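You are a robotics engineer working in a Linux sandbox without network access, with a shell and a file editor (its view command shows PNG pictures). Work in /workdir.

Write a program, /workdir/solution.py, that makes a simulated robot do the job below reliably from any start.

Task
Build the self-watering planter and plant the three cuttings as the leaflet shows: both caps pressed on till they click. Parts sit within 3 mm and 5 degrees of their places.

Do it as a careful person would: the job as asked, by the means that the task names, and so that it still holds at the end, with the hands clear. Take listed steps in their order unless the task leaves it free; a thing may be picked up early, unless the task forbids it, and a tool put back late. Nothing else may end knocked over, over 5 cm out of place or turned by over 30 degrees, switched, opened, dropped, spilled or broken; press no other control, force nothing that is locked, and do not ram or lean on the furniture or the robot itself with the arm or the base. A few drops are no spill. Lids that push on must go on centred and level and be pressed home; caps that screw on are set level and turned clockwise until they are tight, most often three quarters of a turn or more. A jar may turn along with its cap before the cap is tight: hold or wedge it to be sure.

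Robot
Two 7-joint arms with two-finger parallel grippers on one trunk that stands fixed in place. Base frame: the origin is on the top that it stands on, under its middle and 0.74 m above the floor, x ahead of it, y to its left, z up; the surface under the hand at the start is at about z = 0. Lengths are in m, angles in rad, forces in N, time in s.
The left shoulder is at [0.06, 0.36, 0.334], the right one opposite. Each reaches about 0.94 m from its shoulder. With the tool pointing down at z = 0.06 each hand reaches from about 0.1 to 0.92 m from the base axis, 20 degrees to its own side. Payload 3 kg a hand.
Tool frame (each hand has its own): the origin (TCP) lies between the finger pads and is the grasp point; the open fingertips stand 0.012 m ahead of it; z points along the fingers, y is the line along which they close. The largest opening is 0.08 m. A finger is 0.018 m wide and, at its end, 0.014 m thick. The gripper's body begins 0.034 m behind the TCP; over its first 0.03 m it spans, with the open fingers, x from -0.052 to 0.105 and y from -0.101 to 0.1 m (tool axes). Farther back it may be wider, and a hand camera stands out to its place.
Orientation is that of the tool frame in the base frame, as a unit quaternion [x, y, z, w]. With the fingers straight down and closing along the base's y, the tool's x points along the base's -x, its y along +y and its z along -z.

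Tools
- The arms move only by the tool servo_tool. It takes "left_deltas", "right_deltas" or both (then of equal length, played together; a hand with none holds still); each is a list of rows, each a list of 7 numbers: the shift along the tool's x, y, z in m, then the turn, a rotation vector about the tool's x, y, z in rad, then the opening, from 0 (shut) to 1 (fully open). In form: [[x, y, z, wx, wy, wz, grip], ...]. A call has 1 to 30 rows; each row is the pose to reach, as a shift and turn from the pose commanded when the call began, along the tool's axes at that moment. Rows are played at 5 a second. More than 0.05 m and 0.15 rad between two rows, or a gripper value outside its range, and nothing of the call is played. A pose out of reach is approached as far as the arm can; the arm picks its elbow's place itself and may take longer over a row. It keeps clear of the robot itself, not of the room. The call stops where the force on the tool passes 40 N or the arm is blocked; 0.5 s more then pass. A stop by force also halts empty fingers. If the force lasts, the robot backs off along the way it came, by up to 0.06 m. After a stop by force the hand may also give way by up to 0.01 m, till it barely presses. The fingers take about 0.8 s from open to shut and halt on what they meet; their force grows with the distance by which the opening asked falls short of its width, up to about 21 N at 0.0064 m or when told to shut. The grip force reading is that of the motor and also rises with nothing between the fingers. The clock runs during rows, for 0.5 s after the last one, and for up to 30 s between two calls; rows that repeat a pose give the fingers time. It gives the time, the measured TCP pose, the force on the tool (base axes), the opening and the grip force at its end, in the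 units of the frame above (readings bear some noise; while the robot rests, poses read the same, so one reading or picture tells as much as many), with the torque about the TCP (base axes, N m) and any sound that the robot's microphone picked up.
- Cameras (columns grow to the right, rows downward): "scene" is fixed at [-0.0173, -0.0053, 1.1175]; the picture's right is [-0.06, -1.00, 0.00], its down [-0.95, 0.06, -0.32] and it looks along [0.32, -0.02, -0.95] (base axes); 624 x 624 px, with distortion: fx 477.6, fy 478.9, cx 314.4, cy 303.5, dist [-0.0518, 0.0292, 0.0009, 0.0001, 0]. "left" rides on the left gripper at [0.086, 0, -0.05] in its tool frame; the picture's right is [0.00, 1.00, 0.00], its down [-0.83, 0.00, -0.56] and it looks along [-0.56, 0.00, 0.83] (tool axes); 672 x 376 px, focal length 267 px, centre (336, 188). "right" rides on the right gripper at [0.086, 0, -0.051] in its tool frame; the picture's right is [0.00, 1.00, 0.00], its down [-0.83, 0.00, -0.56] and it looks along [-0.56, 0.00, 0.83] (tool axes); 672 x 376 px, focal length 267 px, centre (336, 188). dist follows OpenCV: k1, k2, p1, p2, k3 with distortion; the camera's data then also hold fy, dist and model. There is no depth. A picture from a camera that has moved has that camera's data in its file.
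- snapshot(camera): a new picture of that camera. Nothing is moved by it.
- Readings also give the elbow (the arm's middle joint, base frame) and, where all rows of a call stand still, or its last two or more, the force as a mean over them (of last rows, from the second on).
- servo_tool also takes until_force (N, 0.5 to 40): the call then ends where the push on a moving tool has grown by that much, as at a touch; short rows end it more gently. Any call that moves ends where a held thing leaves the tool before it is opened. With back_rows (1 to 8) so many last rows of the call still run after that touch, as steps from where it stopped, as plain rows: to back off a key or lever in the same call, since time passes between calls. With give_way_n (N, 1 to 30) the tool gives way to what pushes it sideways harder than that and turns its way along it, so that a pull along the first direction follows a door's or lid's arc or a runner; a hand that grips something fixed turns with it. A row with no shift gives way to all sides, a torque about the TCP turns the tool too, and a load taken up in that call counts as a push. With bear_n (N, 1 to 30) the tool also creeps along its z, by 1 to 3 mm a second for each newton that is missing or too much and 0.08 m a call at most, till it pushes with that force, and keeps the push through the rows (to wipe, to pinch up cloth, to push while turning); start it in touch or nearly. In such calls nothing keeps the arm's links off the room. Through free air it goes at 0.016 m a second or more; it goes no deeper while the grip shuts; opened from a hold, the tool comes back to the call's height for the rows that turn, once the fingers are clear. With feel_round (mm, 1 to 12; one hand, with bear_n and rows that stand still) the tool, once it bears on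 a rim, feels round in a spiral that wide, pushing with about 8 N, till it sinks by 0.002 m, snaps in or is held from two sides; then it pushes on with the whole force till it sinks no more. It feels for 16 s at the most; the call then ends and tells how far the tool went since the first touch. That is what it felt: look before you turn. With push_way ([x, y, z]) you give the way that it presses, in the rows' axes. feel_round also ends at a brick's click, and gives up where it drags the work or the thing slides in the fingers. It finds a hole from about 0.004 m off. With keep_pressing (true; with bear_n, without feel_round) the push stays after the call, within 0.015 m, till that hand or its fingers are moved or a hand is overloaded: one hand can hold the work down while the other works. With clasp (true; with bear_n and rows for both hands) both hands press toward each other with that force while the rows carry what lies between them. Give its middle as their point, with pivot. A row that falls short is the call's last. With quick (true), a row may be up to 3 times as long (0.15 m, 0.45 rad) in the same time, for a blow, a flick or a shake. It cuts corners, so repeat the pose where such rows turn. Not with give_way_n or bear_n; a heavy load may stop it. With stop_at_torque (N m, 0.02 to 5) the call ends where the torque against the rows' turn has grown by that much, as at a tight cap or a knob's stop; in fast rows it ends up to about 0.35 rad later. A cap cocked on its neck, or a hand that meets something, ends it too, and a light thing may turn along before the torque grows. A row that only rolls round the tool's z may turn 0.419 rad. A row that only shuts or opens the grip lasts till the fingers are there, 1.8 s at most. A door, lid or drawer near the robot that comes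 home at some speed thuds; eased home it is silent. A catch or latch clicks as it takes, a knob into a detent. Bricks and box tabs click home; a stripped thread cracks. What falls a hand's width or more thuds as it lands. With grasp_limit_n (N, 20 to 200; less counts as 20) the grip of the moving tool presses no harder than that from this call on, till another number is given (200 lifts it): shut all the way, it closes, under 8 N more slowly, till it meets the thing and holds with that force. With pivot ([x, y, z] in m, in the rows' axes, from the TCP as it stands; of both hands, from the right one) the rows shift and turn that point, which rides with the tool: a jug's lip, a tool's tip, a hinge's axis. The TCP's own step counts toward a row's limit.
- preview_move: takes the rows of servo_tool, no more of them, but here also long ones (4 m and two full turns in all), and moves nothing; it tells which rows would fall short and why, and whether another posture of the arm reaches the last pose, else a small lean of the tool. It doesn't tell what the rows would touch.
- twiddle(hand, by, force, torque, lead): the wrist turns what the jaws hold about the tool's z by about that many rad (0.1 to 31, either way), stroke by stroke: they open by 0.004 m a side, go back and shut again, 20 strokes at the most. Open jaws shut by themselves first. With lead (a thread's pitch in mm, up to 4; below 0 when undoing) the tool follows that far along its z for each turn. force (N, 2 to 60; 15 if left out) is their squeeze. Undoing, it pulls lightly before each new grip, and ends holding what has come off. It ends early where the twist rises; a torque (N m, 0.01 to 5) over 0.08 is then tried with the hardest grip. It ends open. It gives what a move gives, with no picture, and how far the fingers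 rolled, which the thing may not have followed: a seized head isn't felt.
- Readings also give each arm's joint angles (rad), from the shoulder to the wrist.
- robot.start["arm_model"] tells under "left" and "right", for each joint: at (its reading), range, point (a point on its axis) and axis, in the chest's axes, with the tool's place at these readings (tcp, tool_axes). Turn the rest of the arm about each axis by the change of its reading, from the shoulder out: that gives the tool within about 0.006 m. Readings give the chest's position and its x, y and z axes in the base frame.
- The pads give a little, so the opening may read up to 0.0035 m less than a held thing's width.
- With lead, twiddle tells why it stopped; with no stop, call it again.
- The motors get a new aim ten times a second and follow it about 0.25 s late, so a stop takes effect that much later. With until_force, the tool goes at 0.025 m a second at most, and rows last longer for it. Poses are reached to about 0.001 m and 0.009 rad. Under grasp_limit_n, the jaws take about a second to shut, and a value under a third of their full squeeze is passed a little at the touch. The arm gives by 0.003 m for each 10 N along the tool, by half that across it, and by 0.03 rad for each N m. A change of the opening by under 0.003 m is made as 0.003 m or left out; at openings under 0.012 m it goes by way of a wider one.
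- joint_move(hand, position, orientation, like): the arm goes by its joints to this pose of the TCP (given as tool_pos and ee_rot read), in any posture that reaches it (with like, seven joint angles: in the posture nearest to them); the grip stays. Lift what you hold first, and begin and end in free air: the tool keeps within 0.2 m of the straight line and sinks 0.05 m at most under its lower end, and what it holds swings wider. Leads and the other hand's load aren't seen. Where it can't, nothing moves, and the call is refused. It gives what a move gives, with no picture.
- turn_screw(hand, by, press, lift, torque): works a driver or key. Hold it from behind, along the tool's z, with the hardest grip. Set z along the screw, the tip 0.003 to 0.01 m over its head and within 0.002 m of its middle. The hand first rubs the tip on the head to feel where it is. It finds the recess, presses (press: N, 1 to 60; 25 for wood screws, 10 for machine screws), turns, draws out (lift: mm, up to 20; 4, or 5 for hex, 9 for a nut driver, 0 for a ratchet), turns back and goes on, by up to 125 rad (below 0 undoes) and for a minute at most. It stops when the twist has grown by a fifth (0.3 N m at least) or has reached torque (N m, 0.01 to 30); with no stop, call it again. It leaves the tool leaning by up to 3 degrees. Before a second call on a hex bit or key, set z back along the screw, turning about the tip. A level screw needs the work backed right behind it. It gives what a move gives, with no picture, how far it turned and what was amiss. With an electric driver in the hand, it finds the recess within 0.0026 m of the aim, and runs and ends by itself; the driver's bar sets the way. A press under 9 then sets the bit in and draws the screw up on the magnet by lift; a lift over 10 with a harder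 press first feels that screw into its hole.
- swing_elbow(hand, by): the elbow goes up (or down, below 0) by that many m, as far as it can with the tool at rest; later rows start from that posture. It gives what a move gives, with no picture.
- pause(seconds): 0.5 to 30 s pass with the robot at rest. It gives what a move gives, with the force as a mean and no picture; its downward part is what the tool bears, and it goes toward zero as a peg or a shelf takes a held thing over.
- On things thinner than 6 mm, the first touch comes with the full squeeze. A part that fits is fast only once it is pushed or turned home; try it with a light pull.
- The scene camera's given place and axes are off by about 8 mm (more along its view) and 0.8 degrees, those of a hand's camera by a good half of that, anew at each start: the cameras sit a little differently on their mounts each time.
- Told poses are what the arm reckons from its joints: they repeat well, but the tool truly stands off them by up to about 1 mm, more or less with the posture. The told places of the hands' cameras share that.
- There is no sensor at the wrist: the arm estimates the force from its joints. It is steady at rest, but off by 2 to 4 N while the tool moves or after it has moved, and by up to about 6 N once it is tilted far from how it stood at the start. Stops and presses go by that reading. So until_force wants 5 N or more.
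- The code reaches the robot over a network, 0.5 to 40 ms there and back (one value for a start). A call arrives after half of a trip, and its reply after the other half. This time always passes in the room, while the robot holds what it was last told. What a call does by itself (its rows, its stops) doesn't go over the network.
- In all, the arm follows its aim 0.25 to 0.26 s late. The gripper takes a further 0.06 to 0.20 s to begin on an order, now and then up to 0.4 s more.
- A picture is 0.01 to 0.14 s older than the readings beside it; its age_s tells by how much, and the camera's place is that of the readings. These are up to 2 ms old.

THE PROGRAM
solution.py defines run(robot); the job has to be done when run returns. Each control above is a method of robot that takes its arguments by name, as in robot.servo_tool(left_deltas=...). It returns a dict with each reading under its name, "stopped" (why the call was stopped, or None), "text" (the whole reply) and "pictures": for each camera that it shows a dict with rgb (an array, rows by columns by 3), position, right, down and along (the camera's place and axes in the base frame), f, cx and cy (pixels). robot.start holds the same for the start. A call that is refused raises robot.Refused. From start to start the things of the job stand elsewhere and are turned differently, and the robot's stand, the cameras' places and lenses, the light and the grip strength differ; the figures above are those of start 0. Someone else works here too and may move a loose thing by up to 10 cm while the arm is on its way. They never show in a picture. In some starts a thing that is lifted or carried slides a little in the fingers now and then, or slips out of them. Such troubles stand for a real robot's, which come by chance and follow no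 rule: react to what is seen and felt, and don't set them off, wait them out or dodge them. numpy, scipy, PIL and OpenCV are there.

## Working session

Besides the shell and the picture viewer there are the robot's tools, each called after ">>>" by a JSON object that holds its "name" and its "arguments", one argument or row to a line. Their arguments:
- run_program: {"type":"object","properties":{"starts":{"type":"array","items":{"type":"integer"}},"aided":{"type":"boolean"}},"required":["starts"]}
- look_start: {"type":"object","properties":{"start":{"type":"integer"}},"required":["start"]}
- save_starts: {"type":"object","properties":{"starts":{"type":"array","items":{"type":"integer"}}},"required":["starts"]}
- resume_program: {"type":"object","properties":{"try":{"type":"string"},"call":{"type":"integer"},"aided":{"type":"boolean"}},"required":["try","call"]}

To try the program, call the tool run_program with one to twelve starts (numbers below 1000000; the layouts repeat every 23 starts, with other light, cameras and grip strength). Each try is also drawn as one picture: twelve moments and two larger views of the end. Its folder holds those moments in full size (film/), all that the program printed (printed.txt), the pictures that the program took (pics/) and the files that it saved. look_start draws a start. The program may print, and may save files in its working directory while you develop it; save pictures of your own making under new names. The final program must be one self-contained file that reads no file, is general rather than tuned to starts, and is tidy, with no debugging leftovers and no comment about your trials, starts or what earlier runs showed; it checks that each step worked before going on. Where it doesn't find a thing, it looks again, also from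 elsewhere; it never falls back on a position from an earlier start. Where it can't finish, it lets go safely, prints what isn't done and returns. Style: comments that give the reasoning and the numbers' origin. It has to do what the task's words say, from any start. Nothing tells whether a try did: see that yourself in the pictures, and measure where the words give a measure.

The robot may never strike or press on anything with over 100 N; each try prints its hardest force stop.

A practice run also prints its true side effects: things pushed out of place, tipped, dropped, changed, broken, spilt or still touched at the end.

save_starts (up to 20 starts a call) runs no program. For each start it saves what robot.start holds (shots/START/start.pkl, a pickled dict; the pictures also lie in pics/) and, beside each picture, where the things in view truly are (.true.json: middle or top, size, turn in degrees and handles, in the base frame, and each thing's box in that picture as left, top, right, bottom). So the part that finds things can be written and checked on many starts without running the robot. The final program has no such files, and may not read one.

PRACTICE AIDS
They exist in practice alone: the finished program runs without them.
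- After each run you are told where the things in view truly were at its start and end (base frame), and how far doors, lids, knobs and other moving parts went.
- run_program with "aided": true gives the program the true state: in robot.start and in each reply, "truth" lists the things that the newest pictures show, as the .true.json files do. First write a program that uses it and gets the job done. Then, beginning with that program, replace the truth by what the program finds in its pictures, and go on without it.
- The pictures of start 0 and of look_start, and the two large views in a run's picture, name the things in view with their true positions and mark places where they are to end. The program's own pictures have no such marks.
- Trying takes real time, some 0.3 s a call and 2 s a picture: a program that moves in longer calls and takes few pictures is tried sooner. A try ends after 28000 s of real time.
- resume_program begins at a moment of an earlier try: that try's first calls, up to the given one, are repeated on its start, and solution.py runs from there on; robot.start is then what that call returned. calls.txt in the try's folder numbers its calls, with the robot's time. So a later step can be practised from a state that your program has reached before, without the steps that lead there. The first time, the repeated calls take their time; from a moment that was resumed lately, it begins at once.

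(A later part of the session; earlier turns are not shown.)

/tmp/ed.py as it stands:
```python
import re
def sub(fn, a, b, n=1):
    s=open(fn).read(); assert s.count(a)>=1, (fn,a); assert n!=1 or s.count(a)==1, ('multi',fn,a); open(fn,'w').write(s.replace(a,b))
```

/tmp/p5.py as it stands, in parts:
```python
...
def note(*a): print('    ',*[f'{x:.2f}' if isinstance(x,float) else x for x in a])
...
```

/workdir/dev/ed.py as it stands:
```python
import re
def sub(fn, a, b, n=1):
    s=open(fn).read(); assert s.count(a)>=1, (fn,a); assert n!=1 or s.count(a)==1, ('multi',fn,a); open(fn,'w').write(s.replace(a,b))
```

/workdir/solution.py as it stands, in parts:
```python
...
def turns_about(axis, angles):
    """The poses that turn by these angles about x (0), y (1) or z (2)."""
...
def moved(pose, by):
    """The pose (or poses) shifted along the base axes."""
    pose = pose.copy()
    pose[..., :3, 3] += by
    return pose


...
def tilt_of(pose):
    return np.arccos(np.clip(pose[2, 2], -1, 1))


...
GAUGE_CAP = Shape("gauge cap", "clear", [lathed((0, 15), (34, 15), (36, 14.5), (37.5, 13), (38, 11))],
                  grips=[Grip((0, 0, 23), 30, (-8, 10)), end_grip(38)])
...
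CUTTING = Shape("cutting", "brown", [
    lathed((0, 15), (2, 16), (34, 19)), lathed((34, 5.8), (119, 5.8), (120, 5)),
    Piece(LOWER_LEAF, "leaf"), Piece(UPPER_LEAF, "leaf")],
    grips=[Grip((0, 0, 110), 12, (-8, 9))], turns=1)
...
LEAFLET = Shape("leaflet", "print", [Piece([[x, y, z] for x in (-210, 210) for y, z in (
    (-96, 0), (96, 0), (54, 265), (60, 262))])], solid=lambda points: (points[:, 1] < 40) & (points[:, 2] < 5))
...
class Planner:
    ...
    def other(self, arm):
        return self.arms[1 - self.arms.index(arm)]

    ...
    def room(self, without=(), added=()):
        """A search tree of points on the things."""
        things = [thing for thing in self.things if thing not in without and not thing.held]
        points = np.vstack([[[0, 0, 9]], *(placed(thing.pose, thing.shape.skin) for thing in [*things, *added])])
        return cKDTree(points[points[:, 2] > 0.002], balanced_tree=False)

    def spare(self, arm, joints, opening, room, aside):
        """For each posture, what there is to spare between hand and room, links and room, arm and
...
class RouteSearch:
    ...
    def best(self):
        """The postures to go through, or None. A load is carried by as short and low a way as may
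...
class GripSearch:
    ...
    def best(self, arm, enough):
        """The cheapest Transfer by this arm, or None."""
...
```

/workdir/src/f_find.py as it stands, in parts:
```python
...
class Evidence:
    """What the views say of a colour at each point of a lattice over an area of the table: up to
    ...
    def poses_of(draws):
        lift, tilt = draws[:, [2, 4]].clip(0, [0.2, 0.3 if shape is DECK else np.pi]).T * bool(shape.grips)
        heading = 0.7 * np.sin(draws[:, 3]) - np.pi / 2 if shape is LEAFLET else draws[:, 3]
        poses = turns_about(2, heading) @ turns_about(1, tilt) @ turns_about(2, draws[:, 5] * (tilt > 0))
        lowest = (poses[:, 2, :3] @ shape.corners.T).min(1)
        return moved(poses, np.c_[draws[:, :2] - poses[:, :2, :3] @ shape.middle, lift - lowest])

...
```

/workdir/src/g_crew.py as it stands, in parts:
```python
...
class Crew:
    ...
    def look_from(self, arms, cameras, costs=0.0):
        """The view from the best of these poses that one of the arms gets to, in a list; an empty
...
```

```bash
cd /workdir && cat src/f_find.py | grep -v '# DEV$'
```

```text
# ----------------------------------------------------------------------------- finding things

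def set_gains(arm, views):
    """Sets the camera's gains by the table, whose dull green fills most of the views."""
    pixels = np.vstack([cv2.blur(view.rgb, (4, 4))[::4, ::4].reshape(-1, 3) for view in views])
    tones = np.log(pixels + float(DARK)) @ TONES
    table = (np.abs(tones - COLOURS["table"][:3]) < [1, 0.09, 0.12]).all(1)
    if table.mean() > 0.05:
        arm.gains = (TABLE_RGB / np.median(pixels[table], 0)).astype(np.float32)


class Evidence:
    """What the views say of a colour at each point of a lattice over an area of the table: up to
    1 for each view that shows it there, down to -1 for each that shows just what the map has behind
    that point. Views in which the map's things or the robot hide the point have no say."""

    STEP = np.array([3, 3, 6]) * MM

    def __init__(self, views, colour, things, table, area, height=0.2):
        self.corner = np.r_[area[0], 0.003]
        size = np.ceil((np.r_[area[1], height] - self.corner) / self.STEP).astype(int)
        self.votes, self.voters = np.zeros((2, *size[::-1]), np.float32)
        xs, ys = np.arange(size[0], dtype=np.float32), np.arange(size[1], dtype=np.float32)[:, None]
        for view in views:
            depths, backdrop, borders = view.backdrop(things, table)
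            say = view.likeness(colour) - backdrop * (colour != "table")
            say[borders & (say > 0)] *= 0.5     # where two colours blur, they may pass for a third
            layers = np.dstack([say, depths + 0.002])
            lens = np.array([[view.focal, 0, view.centre[0]], [0, view.focal, view.centre[1]], [0, 0, 1]])
            to_pixels = lens @ (inverse(view.pose) @ pose_of(self.corner, np.diag(self.STEP)))[:3]
            for level in range(size[2]):
                warp = np.c_[to_pixels[:, :2], to_pixels[:, 2:] @ [level, 1]].astype(np.float32)
                said, limit = cv2.split(cv2.warpPerspective(
                    layers, warp, tuple(size[:2]), flags=cv2.WARP_INVERSE_MAP | cv2.INTER_NEAREST))
                depth = warp[2, 0] * xs + (warp[2, 1] * ys + warp[2, 2])
                seen = (depth > 0.03) & (depth < limit)
                self.votes[level] += said * seen
                self.voters[level] += seen

    def at(self, poses, points):
        """The votes and the voters at a thing's points, in a row for each of its poses. Outside
        the lattice all speaks against it."""
        points = points @ poses[:, :3, :3].swapaxes(1, 2) + poses[:, None, :3, 3]
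        cells = np.moveaxis((points - self.corner) / self.STEP, -1, 0)[::-1]
        cells[0] = cells[0].clip(0)
        return map_coordinates(self.votes, cells, order=1, cval=-1), map_coordinates(self.voters, cells, order=1, cval=2)

    def merits(self, poses, probes, halo=()):
        """For each pose the mean say at the probes, less what speaks for the colour in the halo.
        What few views see counts for less."""
        votes, voters = self.at(poses, probes)
        merits = votes.mean(1) / (voters.mean(1) + 0.7)
        if len(halo):
            votes, voters = self.at(poses, halo)
            merits -= (votes.clip(0) / (voters + 0.7)).mean(1)
        return merits

    def best_points(self, count, random):
        """Points drawn from those with the best say."""
        say = self.votes / (self.voters + 1.5)
        cells = np.argwhere(say >= say.max() - 0.4 * abs(say.max()))
        return self.corner + cells[random.integers(len(cells), size=count), ::-1] * self.STEP


def table_edges(views):
    """The corners of the table (least and greatest x and y), as far as the views show it."""
    area = np.array([[-0.1, -1.2], [1.2, 1.2]])
    evidence = Evidence(views, "table", [], area, area, 0.004)
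    green = (evidence.votes[0] > 0.4 * np.maximum(evidence.voters[0], 1)).astype(np.uint8)
    cells = np.argwhere(cv2.morphologyEx(green, cv2.MORPH_OPEN, np.ones((15, 15))))[:, ::-1]
    if not len(cells):
        raise Trouble("the table is not to be seen")
    corners = area[0] + np.array([cells.min(0), cells.max(0)]) * Evidence.STEP[:2]
    corners[0, 0] = min(corners[0, 0], -0.03)       # the near edge lies behind the robot's feet
    return corners


def search(shape, evidence, random, count=6000):
    """The poses of the shape that the evidence bears out best, and how well each.

    A candidate is the x and y of its middle, its height over the table, and its heading, tilt
    and spin. Heights and tilts below 0 count as 0: most things stand upright on the table, so any
    other pose has to be borne out a little better. What is not picked up is always upright, and
    the leaflet faces the robot.
    """
    def poses_of(draws):
        lift, tilt = draws[:, [2, 4]].clip(0, [0.2, 0.3 if shape is DECK else np.pi]).T * bool(shape.grips)
        heading = 0.7 * np.sin(draws[:, 3]) - np.pi / 2 if shape is LEAFLET else draws[:, 3]
        poses = turns_about(2, heading) @ turns_about(1, tilt) @ turns_about(2, draws[:, 5] * (tilt > 0))
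        lowest = (poses[:, 2, :3] @ shape.corners.T).min(1)
        return moved(poses, np.c_[draws[:, :2] - poses[:, :2, :3] @ shape.middle, lift - lowest])

    def merits(draws):
        return evidence.merits(poses_of(draws), shape.probes, shape.halo) - 0.04 * (draws[:, [2, 4]] > 0).sum(1)

    # Each first candidate has one of its probes on a point with a good say.
    draws = np.c_[np.zeros((count, 3)), random.uniform(-np.pi, np.pi, (count, 3))]
    draws[::4, 4] = np.pi / 2
    draws[:, 4] *= bool(shape.grips) and shape is not DECK
    poses = poses_of(draws)
    probes = shape.probes[random.integers(len(shape.probes), size=count), :, None]
    draws[:, :3] = evidence.best_points(count, random) - (poses[:, :3, :3] @ probes)[..., 0] - poses[:, :3, 3]
    draws[random.uniform(size=count) < 0.6, 2] = -0.01
    merit = merits(draws)
    changes = np.r_[np.full(3, 0.002 + 0.1 * shape.extent), 0.15 if shape.large else 0.3, 0.2, 0.3]
    for generation in range(12):
        # Of those at about the same spot, the best few of each tilt stay, so that rivals live on.
        keep, crowd = [], max(4 - generation // 2, 1)
        for k in np.argsort(-merit):
            alike = ((np.linalg.norm(draws[keep, :2] - draws[k, :2], axis=1) < shape.extent)
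                     & (np.abs(draws[keep, 4].clip(0) - max(draws[k, 4], 0)) < 0.5))
            keep += [k] * bool(alike.sum() < crowd)
            if len(keep) >= 8 * crowd:
                break
        changed = draws[keep, None] + 0.8 ** generation * changes * random.normal(size=(len(keep), 50, 6))
        if shape.large:     # a long thing fits nearly as well when it is slid along itself
            changed[:, 30:] = draws[keep, None]
            changed[:, 30:, :2] += poses_of(draws[keep])[:, None, :2, 0] * random.uniform(-0.12, 0.12, (len(keep), 20, 1))
        changed[:, 0] = draws[keep]
        changed[draws[keep, 4] <= 0, :, 4] = 0
        found = merits(changed.reshape(-1, 6)).reshape(len(keep), -1)
        draws, merit = changed[np.arange(len(keep)), found.argmax(1)], found.max(1)
    best = [k for k in np.argsort(-merit)[:5] if merit[k] > max(merit.max() - 0.15, 0.12)]
    return zip(poses_of(draws)[best], merit[best])


def settle(thing, views, others):
    """Fits a thing that is roughly found to its edges. Returns the share of them that is there."""
    free = bool(thing.shape.grips)
    for reach in (0.01, 0.005) if thing.shape.large else (0.005,):
        spin = reach / max(thing.shape.extent, 0.02)
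        spread = np.r_[reach, reach, free * np.array([0.003, 0.05, 0.05]), spin]
        support = align(thing, views, others, spread, reach)[0]
    # What is nearly upright, or nearly on the table, is taken to be so, unless that fits clearly worse.
    askew = -1, None
    if tilt_of(thing.pose) < 0.15:
        askew = support - 0.12, thing.pose
        thing.pose = moved(thing.set_down(thing.middle * [1, 1, 0], True), thing.bottom * UP)
    on_table = thing.bottom < 0.0025
    thing.pose = moved(thing.pose, -thing.bottom * on_table * UP)
    spread = [0.002, 0.002, 0.002 * (not on_table), 0, 0, 0.05 * (thing.shape.turns or not thing.standing)]
    plain = align(thing, views, others, spread, 0.003)[0], thing.pose
    support, thing.pose = plain if plain[0] > askew[0] else askew
    return support


def twins_of(shape, pose):
    """The poses that colour alone does not tell from this one."""
    twists = (turns_about(2, np.arange(4) * np.pi / 2) if shape is BOARD else
              turns_about(2, [0, np.pi]) if shape in (TROUGH, DECK) else
              turns_about(0, [0] if shape in (LEAFLET, ARCH, CUTTING) else [0, np.pi]))
    return pose @ moved(twists, shape.middle) @ pose_of(-shape.middle)


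def spin_by_leaves(cutting, views, others, table):
    leaves = Evidence(views, "leaf", others, table, cutting.middle[:2] + [[-0.08], [0.08]])
    blades = np.vstack([piece.skin for piece in CUTTING.pieces if piece.colour == "leaf"])
    spun = cutting.pose @ turns_about(2, np.arange(90) * 4 * DEG)
    cutting.pose = spun[leaves.merits(spun, blades).argmax()]


def mouth_shown(cap, views, others):
    """The clear cap's outline is nearly the same either way round. But the rim of its mouth, from
    11 mm out, is a tenth darker than what lies within, and its closed end is plain. Above 0 if
    the views show such a rim where this pose has the mouth, below 0 if they show none."""
    inner, rim = (placed(cap.pose, ring(radius * MM, [0, 0, 0], 60)) for radius in (9, 12.3))
    steps, weights = [0.0], [0.3]
    for view in views:
        facing = unit(cap.pose[:3, 3] - view.pose[:3, 3]) @ cap.pose[:3, 2]
        seen = view.sees(rim, others)
        if facing > 0.2 and seen.any():
            within, outside = view.sample(view.tones, view.pixels(np.array([inner[seen], rim[seen]])))[..., 0]
            steps += list((within - outside).clip(-0.15, 0.15) - 0.04)      # glints are clipped
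            weights += [facing ** 2] * seen.sum()
    return np.average(steps, weights=weights)


def calibrate(trough, views):
    """Measures the trough, and how far each camera stands off its told place, in views of the
    trough from several sides. Which way round it stands shows only now."""
    arms, trials = list({view.arm: None for view in views}), []
    for pose in twins_of(TROUGH, trough.pose):
        trough.pose, supports = pose, []
        for arm in arms:
            arm.camera_error = np.eye(4)
        for shift, reach, both in ((0.006, 0.016, False), (0.003, 0.008, False), (0.002, 0.003, True)):
            supports = [align(trough, [view for view in views if both or view.arm is arm], [],
                              [shift, shift, 0, 0, 0, 0.02], reach, calibrate=arm)[0] for arm in arms]
        trials.append((min(supports), trough.pose, [arm.camera_error for arm in arms]))
    support, trough.pose, errors = max(trials, key=lambda trial: trial[0])
    for arm, error in zip(arms, errors):
        arm.camera_error = error
    return support


def find(shape, views, things, table, area, random, likely=None):
    """A thing of this shape that the views show in the area and that is not among the things on
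    the map; or None. Both its colour and its edges have to be there. Against a pose that is
    likely beforehand, any other has to fit much better."""
    evidence = Evidence(views, shape.colour, things, table, area, 0.03 if shape is LEAFLET else max(shape.height + 0.08, 0.15))
    best, best_merit = None, 0.8
    candidates = [(twin, merit) for pose, merit in search(shape, evidence, random) for twin in twins_of(shape, pose)
                  if twin[2, 2] > -0.7 or shape not in (ARCH, CUTTING, FLOAT)]      # these cannot stand on their heads
    if likely is not None:
        candidates.append((likely, evidence.merits(likely[None], shape.probes, shape.halo)[0] + 0.15))
    for pose, merit in candidates:
        thing = Thing(shape, pose)
        if shape is CUTTING:
            spin_by_leaves(thing, views, things, table)
        # A thing is rather upright than on its side, and rather so than upside down.
        whole = 2 * merit + settle(thing, views, things) + 0.05 * thing.pose[2, 2]
        if shape is GAUGE_CAP:
            whole += 3 * mouth_shown(thing, views, things)
        if whole > best_merit:
            best, best_merit = thing, whole
    if best:
        # From afar, only plain cases are taken for sure. Leaves and the clear cap's mouth need a close look.
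        best.sure = shape.large or (best_merit > 1.3 and tilt_of(best.pose) < 0.01 and shape not in (CUTTING, GAUGE_CAP))
    return best
```

```bash
cd /workdir && cat src/g_crew.py | grep -v '# DEV$'
```

```text
# ----------------------------------------------------------------------------- moving and looking

# Large things are looked for first: once on the map, they explain what they hide.
THINGS = [TROUGH, BOARD, DECK, LEAFLET, *[ARCH] * 2, *[POT] * 3, TUBE, FLOAT, FILLER_CAP,
          *[CUTTING] * 3, *[WICK] * 3, GAUGE_CAP]
SAFE_HEIGHT = 0.2       # the hands stay over the tallest part (an arch, 0.18) while one is lost
# Views of the trough from above and from four sides: the camera's place from the trough's middle,
# and the tool's yaw and pitch in degrees. They are for the left hand; the right one mirrors them.
TROUGH_VIEWS = [(0, 0, 0.32, 0, 34), (-0.1, -0.05, 0.3, 0, 8), (0, -0.13, 0.3, 50, 15),
                (0, 0.13, 0.3, -50, 15), (0.09, 0, 0.33, 0, 50)]


def borne_out(support, colour):
    """Whether a thing is there, by the shares of its edges and its colour that are seen. Shadows
    may take half of the edges away, and glare much of the colour."""
    return support > 0.25 and colour > 0.12 and support + 0.5 * colour > 0.55


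class Crew:
    """The two arms at work: they travel, look, and keep the planner's map up to date."""

    def __init__(self, robot):
        self.robot = robot
        self.arms = [Arm(robot, "left"), Arm(robot, "right")]
        self.planner = Planner(self.arms)
        self.random = self.planner.random
        self.planner.things = self.things = [Thing(shape, pose_of(-UP)) for shape in THINGS]
        self.trough = self.things[0]
        for thing in self.things:
            thing.lost, thing.sure = True, False

    def others(self, thing=None):
        """The things, besides this one, that rest in known places."""
        return [other for other in self.things if not (other is thing or other.held or other.lost)]

    def travel(self, arm, joints, pose=None):
        """Through free air to this posture, in which the tool has this pose."""
        route = RouteSearch(self.planner, arm, joints).best()
        if route is None:
            raise NoWay(f"the {arm.side} arm finds no free way")
        arm.follow(route)
        if pose is not None:
            arm.move(pose)

    def stand_aside(self, arm, joints):
        if np.abs(arm.joints - joints).max() > 0.15:
            self.travel(arm, joints)

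    def rise(self, arm, height):
        """Brings the TCP up to this height, as straight as the room allows."""
        pose = moved(arm.aim, (height - arm.aim[2, 3]) * UP)
        joints, reached = arm.solve(pose, arm.joints)
        if height > arm.aim[2, 3] + 0.01 and reached[0] and (arm.slack(joints) > LEAST_SLACK).all():
            if self.planner.spare(arm, joints, arm.width, self.planner.room(), self.planner.other(arm).joints).min() > 0:
                with suppress(Trouble):
                    self.travel(arm, joints[0], pose)

    # -- taking pictures

    def look(self, arm):
        """A new view. Things that it shows to be gone from their places are marked as lost. The
        small parts in the planter go where that goes."""
        picture = self.robot.snapshot(camera=arm.side)["pictures"][arm.side]
        arm.note_mount(picture)
        other = self.planner.other(arm)
        balls = np.vstack([self.planner.fixed, np.c_[arm.link_balls(arm.joints)[1][0], Arm.BALLS][:8],
                           np.c_[other.link_balls(other.joints)[1][0], Arm.BALLS]])
        view = View(arm, picture, balls, arm.load)
        for thing in self.others():
            thing.lost = thing.sure and (thing.shape.large or not thing.fitted) and view.misses(thing)
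        return view

    def look_from(self, arms, cameras, costs=0.0):
        """The view from the best of these poses that one of the arms gets to, in a list; an empty
        one if none does. The poses have the camera's position and the tool's axes."""
        room, plans = self.planner.room(), []
        for arm in arms:
            tools = cameras @ pose_of(-arm.mount[:3, 3])
            aside = self.planner.rest(self.planner.other(arm), tools[:1, :3, 3])
            more, joints = self.planner.path_costs(arm, [tools], 0.0, arm.width + 0.01, room, aside)
            if any(thing.lost for thing in self.things):
                more += UNFIT * (hand_to_table(moved(tools, -SAFE_HEIGHT * UP), arm.width) < 0)
            # Short ways are better, and so is a way for which the other arm need not move.
            more += (costs + 0.15 * np.abs(joints - arm.joints).max(1)
                     + min(np.abs(self.planner.other(arm).joints - aside).max(), 1.5))
            plans += [(more[k], arm, aside, joints[k], tools[k]) for k in np.argsort(more)[:2] if more[k] < UNFIT]
        for _, arm, aside, joints, pose in sorted(plans, key=lambda plan: plan[0]):
            try:
                self.stand_aside(self.planner.other(arm), aside)
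                self.travel(arm, joints, pose)
                return [self.look(arm)]
            except Trouble as trouble:
                self.planner.tried.append((arm, pose))
        return []

    def look_at(self, target, offset, thing=None):
        """A view of the target, where the thing is, from about this far off it (see look_from)."""
        count = 500
        strays = self.random.normal(size=(count, 3)) * np.linspace(0, 0.4, count)[:, None]
        sights = strays * np.linalg.norm(offset) - offset
        # The fingers fill the picture's foot, so the target is kept toward its head.
        yaws, nods = self.random.uniform([-np.pi, -0.4], [np.pi, 0.15], (count, 2)).T
        ahead, aside, up = (unit(sights)[:, None] @ turns_about(2, yaws)[:, :3, :3])[:, 0].T
        pitches = CAMERA_LEAN - np.arctan2(ahead, -up) + nods
        lines = target - np.linspace(0.15, 1, 18)[:, None] * sights[:, None]
        hidden = self.planner.load_gaps(lines, self.planner.room([thing])) < 0.01
        costs = 10 * np.sum(strays ** 2, 1) + (aside / 0.5) ** 4 + 0.5 * pitches ** 2 + 5 * hidden
        return self.look_from(self.arms, moved(turns_about(2, yaws) @ turns_about(1, pitches + np.pi), target - sights), costs)

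    def look_round(self, target, radius, height, count, thing=None):
        """Views of the target from so many places on a circle over it."""
        offsets = placed(turn(z=self.random.uniform(0, 2 * np.pi)), ring(radius, height * UP, count))
        return [view for offset in offsets for view in self.look_at(target, offset, thing)]

    def sweep(self):
        """Views of the whole table, each time from other places. One takes in about 0.4 x 0.7 m."""
        xs, ys = (np.linspace(low + 0.1, high - 0.1, count) for (low, high), count in zip(self.planner.table.T, (3, 5)))
        return [view for k, y in enumerate(ys) for x in xs[::1 - 2 * (k % 2)]
                for view in self.look_round(np.array([x, y, 0.02]), 0.1, 0.33, 1)]

    # -- the map

    def survey(self):
        """Photographs the table, calibrates the cameras and looks for all things."""
        def rows(arm, ys):
            """The near row looks back to the robot's feet, the far one out to the table's edge."""
            poses = [tool_pose([x, y * np.sign(arm.base[1]), 0.45], 0, pitch * DEG) for k, y in enumerate(ys)
                     for x, pitch in ((0.47, 20), (0.33, 45))[::1 - 2 * (k % 2)]]
            return [view for pose in poses for view in self.look_from([arm], pose[None])]

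        for arm in self.arms:
            self.rise(arm, 0.4)
        views = []
        for arm in self.arms:
            own = rows(arm, (0.38, 0.12))
            set_gains(arm, own)
            views += own
        # Walls may stand close behind the table, and 0.15 m from its ends.
        self.planner.table = table_edges(views)
        self.planner.fence = self.planner.table + [[-0.35, -0.15], [0.025, 0.15]]
        for arm in self.arms[::-1]:
            outer = abs(self.planner.table[int(arm.base[1] > 0), 1]) - 0.08
            views += rows(arm, [min(outer, 0.64)] * bool(outer > 0.48))
        self.planner.table = table_edges(views)

        # Turned end for end, three of the trough's four rings would still fit: 0.76 of its edges.
        for least in (0.85, 0.8, 0.6):
            evidence = Evidence(views, TROUGH.colour, [], self.planner.table, self.planner.table, 0.07)
            for self.trough.pose, _ in list(search(TROUGH, evidence, self.random))[:1]:
                close = [view for arm in self.arms for side in np.sign(arm.base[1:2])
                         for x, y, z, yaw, pitch in TROUGH_VIEWS for view in self.look_from([arm], tool_pose(
                             self.trough.pose[:3, 3] + [x, side * y, z], side * yaw * DEG, pitch * DEG)[None])]
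                support = calibrate(self.trough, close)
                if support > least:
                    self.trough.lost, self.trough.sure, self.trough.fitted = False, True, True
                    return self.find_lost(views + close, self.planner.table)
            views += self.sweep()
        raise DeadEnd("the trough is not to be found")

    def shift(self, thing, pose):
        """Gives a thing its new pose. All that is fitted in the planter goes along with the trough
        or the deck."""
        change = pose @ inverse(thing.pose)
        for other in self.things:
            if other is thing or (other.fitted and thing.fitted and thing.shape.large):
                other.pose, other.lost, other.sure = change @ other.pose, False, True

    def find_lost(self, views, area):
        for thing in self.things:
            found = thing.lost and find(thing.shape, views, self.others(thing), self.planner.table, area, self.random)
            if found:
                self.shift(thing, found.pose)
                thing.sure, thing.set_here = found.sure, False

    def inspect(self, thing):
        """Measures a thing anew in close views from all sides. If it is not there, it is lost."""
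        distance = 0.09 + thing.shape.extent
        views = self.look_round(thing.middle, 0.75 * distance, distance, 5, thing)
        for side in (-1, 1) if thing.shape is GAUGE_CAP and abs(thing.pose[2, 2]) < 0.5 else ():     # into its ends
            views += self.look_at(thing.middle, 0.13 * side * thing.pose[:3, 2] + 0.11 * UP, thing)
        area = thing.middle[:2] + np.array([[-1], [1]]) * (thing.shape.extent + 0.03)
        likely = thing.pose if thing.set_here or thing.fitted else None
        found = find(thing.shape, views, self.others(thing), self.planner.table, area, self.random, likely)
        thing.lost = not found
        if found:
            self.shift(thing, found.pose)

    def update_map(self):
        """Finds what is lost: round the place where it surely was, or else all over the table.
        Then takes a close look at what has been seen only vaguely."""
        sweeps = 0
        for _ in range(3 * len(self.things)):
            lost = [thing for thing in self.things if thing.lost]
            vague = [thing for thing in self.things if not thing.sure]
            if not lost and not vague:
                return
            if not lost:
                self.inspect(vague[0])
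                continue
            for arm in self.arms:
                self.rise(arm, SAFE_HEIGHT + 0.06)
            if lost[0].sure:
                lost[0].sure, spot = False, lost[0].middle * [1, 1, 0] + 0.02 * UP
                area = spot[:2] + np.array([[-1], [1]]) * (lost[0].shape.extent + 0.2)
                self.find_lost(self.look_round(spot, 0.13, 0.3, 4, lost[0]), area)
            elif sweeps < 3:
                sweeps += 1
                self.find_lost(self.sweep(), self.planner.table)
            else:
                break
        raise DeadEnd(f"the {(lost + vague)[0].shape.name} is not to be found")

    def measure(self, thing, views, slide):
        """Fits a thing that rests where it is to the views: it may have slid by about slide, and
        turned accordingly. False if they show that it is not there."""
        spin = slide / max(thing.shape.extent, 0.02) * bool(thing.shape.turns or thing.shape.large or not thing.standing)
        trial, others = Thing(thing.shape, thing.pose), self.others(thing)
        # Its height is known, but the camera's only to about 0.7 mm.
        support, count = align(trial, views, others, [slide, slide, 0.0007, 0, 0, spin], 0.002 + 1.5 * slide)
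        colour = colour_shown(trial, views, others)
        if count >= 20 and borne_out(support, colour):
            self.shift(thing, moved(trial.pose, (thing.pose - trial.pose)[2, 3] * UP))
        return count < 20 or borne_out(support, colour)
```

```bash
cd /workdir && cat build && ./build && awk 'length>120 {print FILENAME": "FNR": "length}' solution.py; grep -n "DEV\|Dev\.\|note(" solution.py; ./py -m pyflakes solution.py 2>&1 | head; grep -n "except Trouble as trouble" -A1 solution.py
```

```text
#!/bin/bash
# ./build            final solution.py
# ./build dev/x.py   sources + dev hooks + that runner
cd /workdir
if [ -z "$1" ]; then cat src/*.py | sed '/# DEV$/d' > solution.py; else cat src/*.py dev/truth.py dev/hooks.py "$@" > solution.py; fi
python3 -c "import ast;ast.parse(open('solution.py').read())" && wc -l solution.py
2378 solution.py
solution.py: 1566: 121
solution.py: 1638: 122
solution.py: 1720: 127
solution.py: 1738: 121
solution.py: 1795: 121
solution.py: 1849: 127
solution.py: 1957: 121
python3.13: No module named pyflakes
1833:            except Trouble as trouble:
1834-                self.planner.tried.append((arm, pose))
--
2275:                except Trouble as trouble:
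2276-                    self.report(trouble)
--
2355:            except Trouble as trouble:
2356-                troubles += 1
```

```bash
cd /workdir && cat > /tmp/e2.py <<'E'
from ed import sub
f='/workdir/src/f_find.py'
sub(f,'''        return map_coordinates(self.votes, cells, order=1, cval=-1), map_coordinates(self.voters, cells, order=1, cval=2)
''','''        return (map_coordinates(self.votes, cells, order=1, cval=-1),
                map_coordinates(self.voters, cells, order=1, cval=2))
''')
sub(f,'''            changed[:, 30:, :2] += poses_of(draws[keep])[:, None, :2, 0] * random.uniform(-0.12, 0.12, (len(keep), 20, 1))
''','''            slides = random.uniform(-0.12, 0.12, (len(keep), 20, 1))
            changed[:, 30:, :2] += poses_of(draws[keep])[:, None, :2, 0] * slides
''')
sub(f,'''    evidence = Evidence(views, shape.colour, things, table, area, 0.03 if shape is LEAFLET else max(shape.height + 0.08, 0.15))
''','''    height = 0.03 if shape is LEAFLET else max(shape.height + 0.08, 0.15)
    evidence = Evidence(views, shape.colour, things, table, area, height)
''')
sub(f,'''        best.sure = shape.large or (best_merit > 1.3 and tilt_of(best.pose) < 0.01 and shape not in (CUTTING, GAUGE_CAP))
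''','''        plain = best_merit > 1.3 and tilt_of(best.pose) < 0.01
        best.sure = shape.large or (plain and shape not in (CUTTING, GAUGE_CAP))
''')
f='/workdir/src/g_crew.py'
sub(f,'''            if self.planner.spare(arm, joints, arm.width, self.planner.room(), self.planner.other(arm).joints).min() > 0:
''','''            aside = self.planner.other(arm).joints
            if self.planner.spare(arm, joints, arm.width, self.planner.room(), aside).min() > 0:
''')
sub(f,'''        return self.look_from(self.arms, moved(turns_about(2, yaws) @ turns_about(1, pitches + np.pi), target - sights), costs)
''','''        cameras = moved(turns_about(2, yaws) @ turns_about(1, pitches + np.pi), target - sights)
        return self.look_from(self.arms, cameras, costs)
''')
sub(f,'''        spin = slide / max(thing.shape.extent, 0.02) * bool(thing.shape.turns or thing.shape.large or not thing.standing)
''','''        turn_shows = bool(thing.shape.turns or thing.shape.large or not thing.standing)
        spin = slide / max(thing.shape.extent, 0.02) * turn_shows
''')
E
./py /tmp/e2.py; sed -n '/def look_from/,/return \[\]/p' src/g_crew.py | tail -12; ./build && awk 'length>120 {print FILENAME": "FNR": "length}' solution.py
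```

```text
            plans += [(more[k], arm, aside, joints[k], tools[k]) for k in np.argsort(more)[:2] if more[k] < UNFIT]
        for _, arm, aside, joints, pose in sorted(plans, key=lambda plan: plan[0]):
            note('  view cost', _)  # DEV
            try:
                self.stand_aside(self.planner.other(arm), aside)
                self.travel(arm, joints, pose)
                return [self.look(arm)]
            except Trouble as trouble:
                note('  view failed', trouble)  # DEV
                self.planner.tried.append((arm, pose))
        note('  no view', cameras[0, :3, 3] / MM)  # DEV
        return []
2385 solution.py
```

```bash
cd /workdir && cat > /tmp/e3.py <<'E'
from ed import sub
f='/workdir/src/g_crew.py'
sub(f,'''            except Trouble as trouble:
                note('  view failed', trouble)  # DEV
''','''            except Trouble:
                note('  view failed', __import__('sys').exc_info()[1])  # DEV
''')
E
./py /tmp/e3.py; ./build; cp -r src bak/src_0830_clean1
```

```text
2385 solution.py
```

>>> {"name": "run_program", "arguments": {
  "starts": [70,71,72,73,74,75,76,77]
}}

```text
start 70: the program ran to its end; ended at 1614 s after 761 calls; force stops 0; side effects: none; picture: runs/029_start70/film.png
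truly, at the start (base frame, m): planter deck middle [0.372, 0.606, 0.018], turned 75.0 degrees; wick middle [0.158, 0.268, 0.018], turned -22.0 degrees; inner pot middle [0.411, 0.361, 0.02], turned 152.0 degrees; pothos cutting middle [0.282, -0.336, 0.06], turned 37.0 degrees; wick middle [0.412, -0.323, 0.018], turned 98.0 degrees; inner pot middle [0.451, 0.249, 0.02], turned 153.0 degrees; pothos cutting middle [0.073, 0.104, 0.06], turned 121.0 degrees; wick middle [0.154, -0.206, 0.018], turned -5.0 degrees; inner pot middle [0.402, 0.158, 0.02], turned -92.0 degrees; pothos cutting middle [0.123, -0.037, 0.06], turned -175.0 degrees; gauge tube middle [0.522, -0.038, 0.048], turned -124.0 degrees; gauge float middle [0.235, -0.19, 0.058], turned -90.0 degrees; cane arch middle [0.415, -0.082, 0.092], turned -90.0 degrees; cane arch middle [0.415, -0.207, 0.092], turned -90.0 degrees; filler cap middle [0.179, 0.372, 0.01], turned 86.0 degrees; leaflet middle [0.66, 0.148, 0.133], turned -90.0 degrees
truly, at the end (base frame, m): planter deck middle [0.295, 0.201, 0.071], turned -90.0 degrees; wick middle [0.287, 0.135, 0.026], turned 87.0 degrees; inner pot middle [0.411, 0.361, 0.02], turned 152.0 degrees; pothos cutting middle [0.282, -0.336, 0.06], turned 37.0 degrees; inner pot middle [0.451, 0.249, 0.02], turned 153.0 degrees; pothos cutting middle [0.073, 0.104, 0.06], turned 121.0 degrees; wick middle [0.287, 0.225, 0.026], turned -48.0 degrees; inner pot middle [0.402, 0.158, 0.02], turned -92.0 degrees; pothos cutting middle [0.123, -0.037, 0.06], turned -175.0 degrees; gauge tube middle [0.522, -0.038, 0.048], turned -124.0 degrees; gauge float middle [0.235, -0.19, 0.058], turned -90.0 degrees; cane arch middle [0.415, -0.082, 0.092], turned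 -90.0 degrees; cane arch middle [0.415, -0.207, 0.092], turned -90.0 degrees; filler cap middle [0.179, 0.372, 0.01], turned 86.0 degrees
Trouble: the right hand was stopped: out of reach.
Trouble: the right hand was stopped: out of reach.
Trouble: the right hand was stopped: out of reach.
Trouble: no grip is to be had on the filler cap.
Trouble: no grip is to be had on the filler cap.
Trouble: no grip is to be had on the filler cap.
Trouble: no grip is to be had on the filler cap.
Trouble: no grip is to be had on the filler cap.
Trouble: no grip is to be had on the filler cap.
Trouble: no grip is to be had on the filler cap.
Trouble: no grip is to be had on the filler cap.
Trouble: no grip is to be had on the filler cap.
Trouble: no grip is to be had on the filler cap.
Trouble: no grip is to be had on the filler cap.
Trouble: no grip is to be had on the filler cap.
Trouble: no grip is to be had on the filler cap.
Trouble: no grip is to be had on the filler cap.
Trouble: no grip is to be had on the filler cap.
Trouble: no grip is to be had on the filler cap.
Trouble: no grip is to be had on the filler cap.
Trouble: no grip is to be had on the filler cap.
Not done: filler cap, pot, pot, pot, gauge tube, gauge float, gauge cap, cane arch, cane arch, cutting, cutting, cutting.

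start 71: the program ran to its end; ended at 1286 s after 841 calls; force stops 0; side effects: none; picture: runs/029_start71/film.png
truly, at the start (base frame, m): planter deck middle [0.4, 0.496, 0.018], turned 0.0 degrees; wick middle [0.132, -0.057, 0.018], turned -101.0 degrees; inner pot middle [0.414, 0.262, 0.02], turned 30.0 degrees; pothos cutting middle [0.128, 0.163, 0.06], turned -4.0 degrees; wick middle [0.539, -0.087, 0.018], turned 0.0 degrees; inner pot middle [0.422, 0.38, 0.02], turned -178.0 degrees; pothos cutting middle [0.321, -0.146, 0.065], turned -5.0 degrees; wick middle [0.07, -0.228, 0.018], turned 77.0 degrees; inner pot middle [0.489, 0.081, 0.02], turned -166.0 degrees; pothos cutting middle [0.534, -0.259, 0.06], turned 145.0 degrees; gauge tube middle [0.098, 0.042, 0.048], turned 172.0 degrees; gauge float middle [0.235, -0.19, 0.058], turned -90.0 degrees; cane arch middle [0.415, -0.082, 0.092], turned -90.0 degrees; cane arch middle [0.415, -0.207, 0.092], turned -90.0 degrees; filler cap middle [0.339, 0.637, 0.01], turned -70.0 degrees; gauge cap middle [0.19, 0.631, 0.015], turned 144.0 degrees
truly, at the end (base frame, m): planter deck middle [0.295, 0.199, 0.071], turned -90.0 degrees; wick middle [0.287, 0.315, 0.026], turned 20.0 degrees; inner pot middle [0.288, 0.313, 0.06], turned 5.0 degrees; pothos cutting middle [0.288, 0.223, 0.104], turned -89.0 degrees; inner pot middle [0.288, 0.225, 0.06], turned 71.0 degrees; pothos cutting middle [0.286, 0.312, 0.104], turned -90.0 degrees; inner pot middle [0.288, 0.133, 0.06], turned 108.0 degrees; pothos cutting middle [0.286, 0.133, 0.104], turned -90.0 degrees; gauge tube middle [0.268, 0.059, 0.056], turned 158.0 degrees; cane arch middle [0.342, 0.304, 0.152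], turned 90.0 degrees; cane arch middle [0.342, 0.164, 0.152], turned -90.0 degrees; filler cap middle [0.324, 0.059, 0.078], turned 143.0 degrees; gauge cap middle [0.268, 0.059, 0.114], turned -101.0 degrees
Trouble: something is not where it was.
The planter is built and planted.

start 72: the program ran to its end; ended at 1223 s after 767 calls; force stops 0; side effects: none; picture: runs/029_start72/film.png
truly, at the start (base frame, m): planter deck middle [0.37, 0.185, 0.018], turned -2.0 degrees; wick middle [0.459, -0.273, 0.018], turned 166.0 degrees; inner pot middle [0.167, 0.059, 0.02], turned -14.0 degrees; pothos cutting middle [0.196, -0.54, 0.06], turned -3.0 degrees; wick middle [0.432, -0.141, 0.018], turned 103.0 degrees; inner pot middle [0.443, -0.043, 0.02], turned 143.0 degrees; pothos cutting middle [0.445, -0.642, 0.06], turned 14.0 degrees; wick middle [0.157, -0.269, 0.018], turned -14.0 degrees; inner pot middle [0.113, -0.129, 0.02], turned -88.0 degrees; pothos cutting middle [0.509, -0.451, 0.06], turned -9.0 degrees; gauge tube middle [0.201, -0.135, 0.048], turned -95.0 degrees; gauge float middle [0.235, -0.49, 0.058], turned -90.0 degrees; cane arch middle [0.415, -0.382, 0.092], turned -90.0 degrees; cane arch middle [0.415, -0.507, 0.092], turned -90.0 degrees; gauge cap middle [0.507, 0.305, 0.015], turned -46.0 degrees; leaflet middle [0.639, -0.195, 0.133], turned -92.0 degrees
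truly, at the end (base frame, m): planter deck middle [0.296, -0.1, 0.071], turned -90.0 degrees; inner pot middle [0.288, 0.014, 0.06], turned -174.0 degrees; pothos cutting middle [0.288, -0.077, 0.104], turned -89.0 degrees; inner pot middle [0.288, -0.075, 0.06], turned -142.0 degrees; pothos cutting middle [0.287, -0.166, 0.104], turned -90.0 degrees; wick middle [0.288, -0.165, 0.026], turned -21.0 degrees; inner pot middle [0.288, -0.166, 0.06], turned -108.0 degrees; pothos cutting middle [0.287, 0.013, 0.104], turned -89.0 degrees; gauge tube middle [0.268, -0.241, 0.056], turned -30.0 degrees; gauge float middle [0.269, -0.241, 0.065], turned 6.0 degrees; cane arch middle [0.341, 0.005, 0.152], turned 90.0 degrees; cane arch middle [0.342, -0.135, 0.152], turned 90.0 degrees; filler cap middle [0.324, -0.24, 0.077], turned 153.0 degrees; gauge cap middle [0.268, -0.241, 0.114], turned 0.0 degrees
The planter is built and planted.

start 73: the program ran to its end; ended at 1263 s after 788 calls; force stops 0; side effects: none; picture: runs/029_start73/film.png
truly, at the start (base frame, m): planter deck middle [0.329, 0.459, 0.018], turned -178.0 degrees; wick middle [0.518, -0.034, 0.018], turned 6.0 degrees; inner pot middle [0.427, 0.172, 0.02], turned -59.0 degrees; pothos cutting middle [0.529, -0.255, 0.06], turned -166.0 degrees; wick middle [0.506, -0.09, 0.018], turned -116.0 degrees; inner pot middle [0.412, 0.322, 0.02], turned -114.0 degrees; inner pot middle [0.441, -0.002, 0.02], turned 10.0 degrees; pothos cutting middle [0.48, -0.334, 0.06], turned 173.0 degrees; gauge tube middle [0.119, -0.109, 0.048], turned -178.0 degrees; cane arch middle [0.415, -0.182, 0.092], turned -90.0 degrees; cane arch middle [0.415, -0.307, 0.092],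 turned -90.0 degrees; gauge cap middle [0.358, 0.584, 0.015], turned 128.0 degrees; leaflet middle [0.647, 0.058, 0.133], turned -88.0 degrees; parts board middle [0.33, -0.245, 0.015], turned -90.0 degrees; planter trough middle [0.295, 0.1, 0.03], turned -90.0 degrees
truly, at the end (base frame, m): planter deck middle [0.294, 0.1, 0.071], turned -90.0 degrees; inner pot middle [0.286, 0.214, 0.06], turned -160.0 degrees; pothos cutting middle [0.285, 0.123, 0.104], turned -90.0 degrees; inner pot middle [0.287, 0.034, 0.06], turned -174.0 degrees; pothos cutting middle [0.285, 0.212, 0.104], turned -90.0 degrees; inner pot middle [0.286, 0.124, 0.06], turned -44.0 degrees; pothos cutting middle [0.286, 0.033, 0.104], turned -89.0 degrees; gauge tube middle [0.267, -0.04, 0.056], turned 130.0 degrees; gauge float middle [0.267, -0.04, 0.065], turned -65.0 degrees; cane arch middle [0.339, 0.205, 0.152], turned -90.0 degrees; cane arch middle [0.34, 0.065, 0.152], turned -90.0 degrees; filler cap middle [0.322, -0.04, 0.077], turned 121.0 degrees; gauge cap middle [0.267, -0.04, 0.114], turned 44.0 degrees
The planter is built and planted.

start 74: the program ran to its end; ended at 1277 s after 829 calls; force stops 0; side effects: none; picture: runs/029_start74/film.png
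truly, at the start (base frame, m): planter deck middle [0.395, 0.382, 0.018], turned -1.0 degrees; wick middle [0.395, 0.017, 0.018], turned 106.0 degrees; inner pot middle [0.282, 0.521, 0.02], turned 61.0 degrees; pothos cutting middle [0.497, -0.102, 0.06], turned -60.0 degrees; wick middle [0.181, 0.147, 0.018], turned -123.0 degrees; pothos cutting middle [0.358, -0.42, 0.06], turned -168.0 degrees; inner pot middle [0.486, -0.004, 0.02], turned 147.0 degrees; pothos cutting middle [0.526, -0.319, 0.06], turned -129.0 degrees; gauge tube middle [0.275, -0.382, 0.048], turned -100.0 degrees; gauge float middle [0.235, -0.29, 0.058], turned -90.0 degrees; cane arch middle [0.415, -0.182, 0.092], turned -90.0 degrees; cane arch middle [0.415, -0.307, 0.092], turned -90.0 degrees; filler cap middle [0.489, 0.53, 0.01], turned -30.0 degrees; gauge cap middle [0.435, 0.175, 0.015], turned -147.0 degrees; leaflet middle [0.663, 0.049, 0.133], turned -90.0 degrees; parts board middle [0.33, -0.245, 0.015], turned -90.0 degrees
truly, at the end (base frame, m): planter deck middle [0.295, 0.101, 0.071], turned -90.0 degrees; inner pot middle [0.288, 0.036, 0.06], turned -23.0 degrees; pothos cutting middle [0.286, 0.214, 0.104], turned -90.0 degrees; inner pot middle [0.288, 0.216, 0.06], turned -40.0 degrees; pothos cutting middle [0.286, 0.034, 0.104], turned -90.0 degrees; wick middle [0.287, 0.035, 0.026], turned -124.0 degrees; inner pot middle [0.288, 0.126, 0.06], turned -170.0 degrees; pothos cutting middle [0.287, 0.124, 0.104], turned -89.0 degrees; gauge tube middle [0.267, -0.039, 0.056], turned 140.0 degrees; gauge float middle [0.267, -0.04, 0.065], turned 56.0 degrees; cane arch middle [0.341, 0.205, 0.152], turned -90.0 degrees; cane arch middle [0.341, 0.066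, 0.152], turned -90.0 degrees; filler cap middle [0.323, -0.039, 0.077], turned 163.0 degrees; gauge cap middle [0.267, -0.039, 0.114], turned -61.0 degrees
The planter is built and planted.

start 75: the program ran to its end; ended at 1219 s after 767 calls; force stops 0; side effects: none; picture: runs/029_start75/film.png
truly, at the start (base frame, m): planter deck middle [0.322, 0.405, 0.018], turned -1.0 degrees; wick middle [0.462, -0.002, 0.018], turned -134.0 degrees; inner pot middle [0.167, 0.227, 0.02], turned 21.0 degrees; pothos cutting middle [0.171, 0.056, 0.06], turned 156.0 degrees; wick middle [0.127, -0.231, 0.018], turned -133.0 degrees; inner pot middle [0.435, 0.065, 0.02], turned 71.0 degrees; pothos cutting middle [0.18, -0.081, 0.06], turned -84.0 degrees; wick middle [0.227, -0.393, 0.018], turned 75.0 degrees; inner pot middle [0.419, 0.208, 0.02], turned 44.0 degrees; pothos cutting middle [0.548, -0.354, 0.06], turned 30.0 degrees; gauge tube middle [0.173, -0.411, 0.048], turned 65.0 degrees; gauge float middle [0.235, -0.29, 0.058], turned -90.0 degrees; cane arch middle [0.415, -0.182, 0.092], turned -90.0 degrees; cane arch middle [0.415, -0.307, 0.092], turned -90.0 degrees; filler cap middle [0.201, 0.548, 0.01], turned 28.0 degrees; gauge cap middle [0.325, 0.618, 0.015], turned -125.0 degrees
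truly, at the end (base frame, m): planter deck middle [0.295, 0.099, 0.071], turned -90.0 degrees; inner pot middle [0.287, 0.214, 0.06], turned 132.0 degrees; pothos cutting middle [0.286, 0.213, 0.104], turned -90.0 degrees; inner pot middle [0.287, 0.034, 0.06], turned -175.0 degrees; pothos cutting middle [0.287, 0.124, 0.104], turned -90.0 degrees; wick middle [0.287, 0.035, 0.026], turned -10.0 degrees; inner pot middle [0.287, 0.124, 0.06], turned 7.0 degrees; pothos cutting middle [0.287, 0.032, 0.104], turned -89.0 degrees; gauge tube middle [0.267, -0.041, 0.056], turned 13.0 degrees; gauge float middle [0.266, -0.041, 0.065], turned 72.0 degrees; cane arch middle [0.341, 0.204, 0.152], turned -90.0 degrees; cane arch middle [0.341, 0.064, 0.152], turned -90.0 degrees; filler cap middle [0.323, -0.041, 0.077], turned -107.0 degrees; gauge cap middle [0.267, -0.041, 0.114], turned -85.0 degrees
The planter is built and planted.

start 76: the program ran to its end; ended at 1418 s after 908 calls; force stops 0; side effects: none; picture: runs/029_start76/film.png
truly, at the start (base frame, m): planter deck middle [0.379, 0.4, 0.018], turned 4.0 degrees; wick middle [0.167, 0.147, 0.018], turned -63.0 degrees; inner pot middle [0.488, 0.137, 0.02], turned 20.0 degrees; pothos cutting middle [0.318, -0.153, 0.065], turned -22.0 degrees; wick middle [0.145, -0.268, 0.018], turned 121.0 degrees; inner pot middle [0.488, 0.011, 0.02], turned -14.0 degrees; pothos cutting middle [0.096, -0.147, 0.06], turned -2.0 degrees; wick middle [0.103, -0.094, 0.018], turned 95.0 degrees; inner pot middle [0.408, -0.015, 0.02], turned 176.0 degrees; pothos cutting middle [0.248, -0.376, 0.06], turned 114.0 degrees; gauge tube middle [0.504, -0.219, 0.048], turned 123.0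 degrees; gauge float middle [0.227, -0.279, 0.058], turned -92.0 degrees; cane arch middle [0.411, -0.178, 0.092], turned -92.0 degrees; cane arch middle [0.407, -0.303, 0.092], turned -92.0 degrees; filler cap middle [0.147, 0.1, 0.01], turned -101.0 degrees; gauge cap middle [0.421, 0.562, 0.015], turned -108.0 degrees
truly, at the end (base frame, m): planter deck middle [0.296, 0.099, 0.071], turned -90.0 degrees; inner pot middle [0.287, 0.214, 0.06], turned 176.0 degrees; pothos cutting middle [0.287, 0.213, 0.104], turned -90.0 degrees; wick middle [0.287, 0.035, 0.026], turned 93.0 degrees; inner pot middle [0.289, 0.034, 0.06], turned 110.0 degrees; pothos cutting middle [0.288, 0.032, 0.104], turned -90.0 degrees; inner pot middle [0.288, 0.124, 0.06], turned 89.0 degrees; pothos cutting middle [0.287, 0.123, 0.104], turned -90.0 degrees; gauge tube middle [0.269, -0.041, 0.056], turned 136.0 degrees; gauge float middle [0.268, -0.041, 0.065], turned 21.0 degrees; cane arch middle [0.342, 0.204, 0.152], turned -90.0 degrees; cane arch middle [0.342, 0.064, 0.152], turned -90.0 degrees; filler cap middle [0.325, -0.041, 0.077], turned -43.0 degrees; gauge cap middle [0.269, -0.041, 0.114], turned 14.0 degrees
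The planter is built and planted.

start 77: the program ran to its end; ended at 1241 s after 798 calls; force stops 0; side effects: none; picture: runs/029_start77/film.png
truly, at the start (base frame, m): planter deck middle [0.471, 0.332, 0.018], turned 177.0 degrees; wick middle [0.147, -0.511, 0.018], turned 115.0 degrees; inner pot middle [0.416, 0.12, 0.02], turned -2.0 degrees; pothos cutting middle [0.504, -0.385, 0.06], turned -121.0 degrees; wick middle [0.178, -0.315, 0.018], turned 18.0 degrees; inner pot middle [0.178, -0.053, 0.02], turned -179.0 degrees; pothos cutting middle [0.321, -0.346, 0.065], turned -5.0 degrees; wick middle [0.472, -0.217, 0.018], turned 141.0 degrees; inner pot middle [0.428, -0.155, 0.02], turned -87.0 degrees; pothos cutting middle [0.276, -0.528, 0.06], turned -169.0 degrees; gauge tube middle [0.086, -0.183, 0.048], turned -6.0 degrees; gauge float middle [0.235, -0.39, 0.058], turned -90.0 degrees; cane arch middle [0.415, -0.282, 0.092], turned -90.0 degrees; cane arch middle [0.415, -0.407, 0.092], turned -90.0 degrees; filler cap middle [0.187, 0.187, 0.01], turned -135.0 degrees; gauge cap middle [0.365, 0.449, 0.015], turned -69.0 degrees
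truly, at the end (base frame, m): planter deck middle [0.295, -0.001, 0.071], turned -90.0 degrees; inner pot middle [0.286, 0.113, 0.06], turned -45.0 degrees; pothos cutting middle [0.286, 0.022, 0.104], turned -90.0 degrees; inner pot middle [0.286, 0.024, 0.06], turned -84.0 degrees; pothos cutting middle [0.286, 0.112, 0.104], turned -90.0 degrees; inner pot middle [0.286, -0.067, 0.06], turned -9.0 degrees; pothos cutting middle [0.286, -0.069, 0.104], turned -90.0 degrees; gauge tube middle [0.267, -0.141, 0.056], turned -86.0 degrees; gauge float middle [0.266, -0.141, 0.065], turned -60.0 degrees; cane arch middle [0.34, 0.104, 0.152], turned -90.0 degrees; cane arch middle [0.34, -0.036, 0.152], turned 90.0 degrees; filler cap middle [0.322, -0.141, 0.077], turned 177.0 degrees; gauge cap middle [0.267, -0.141, 0.114], turned -31.0 degrees
The planter is built and planted.
```

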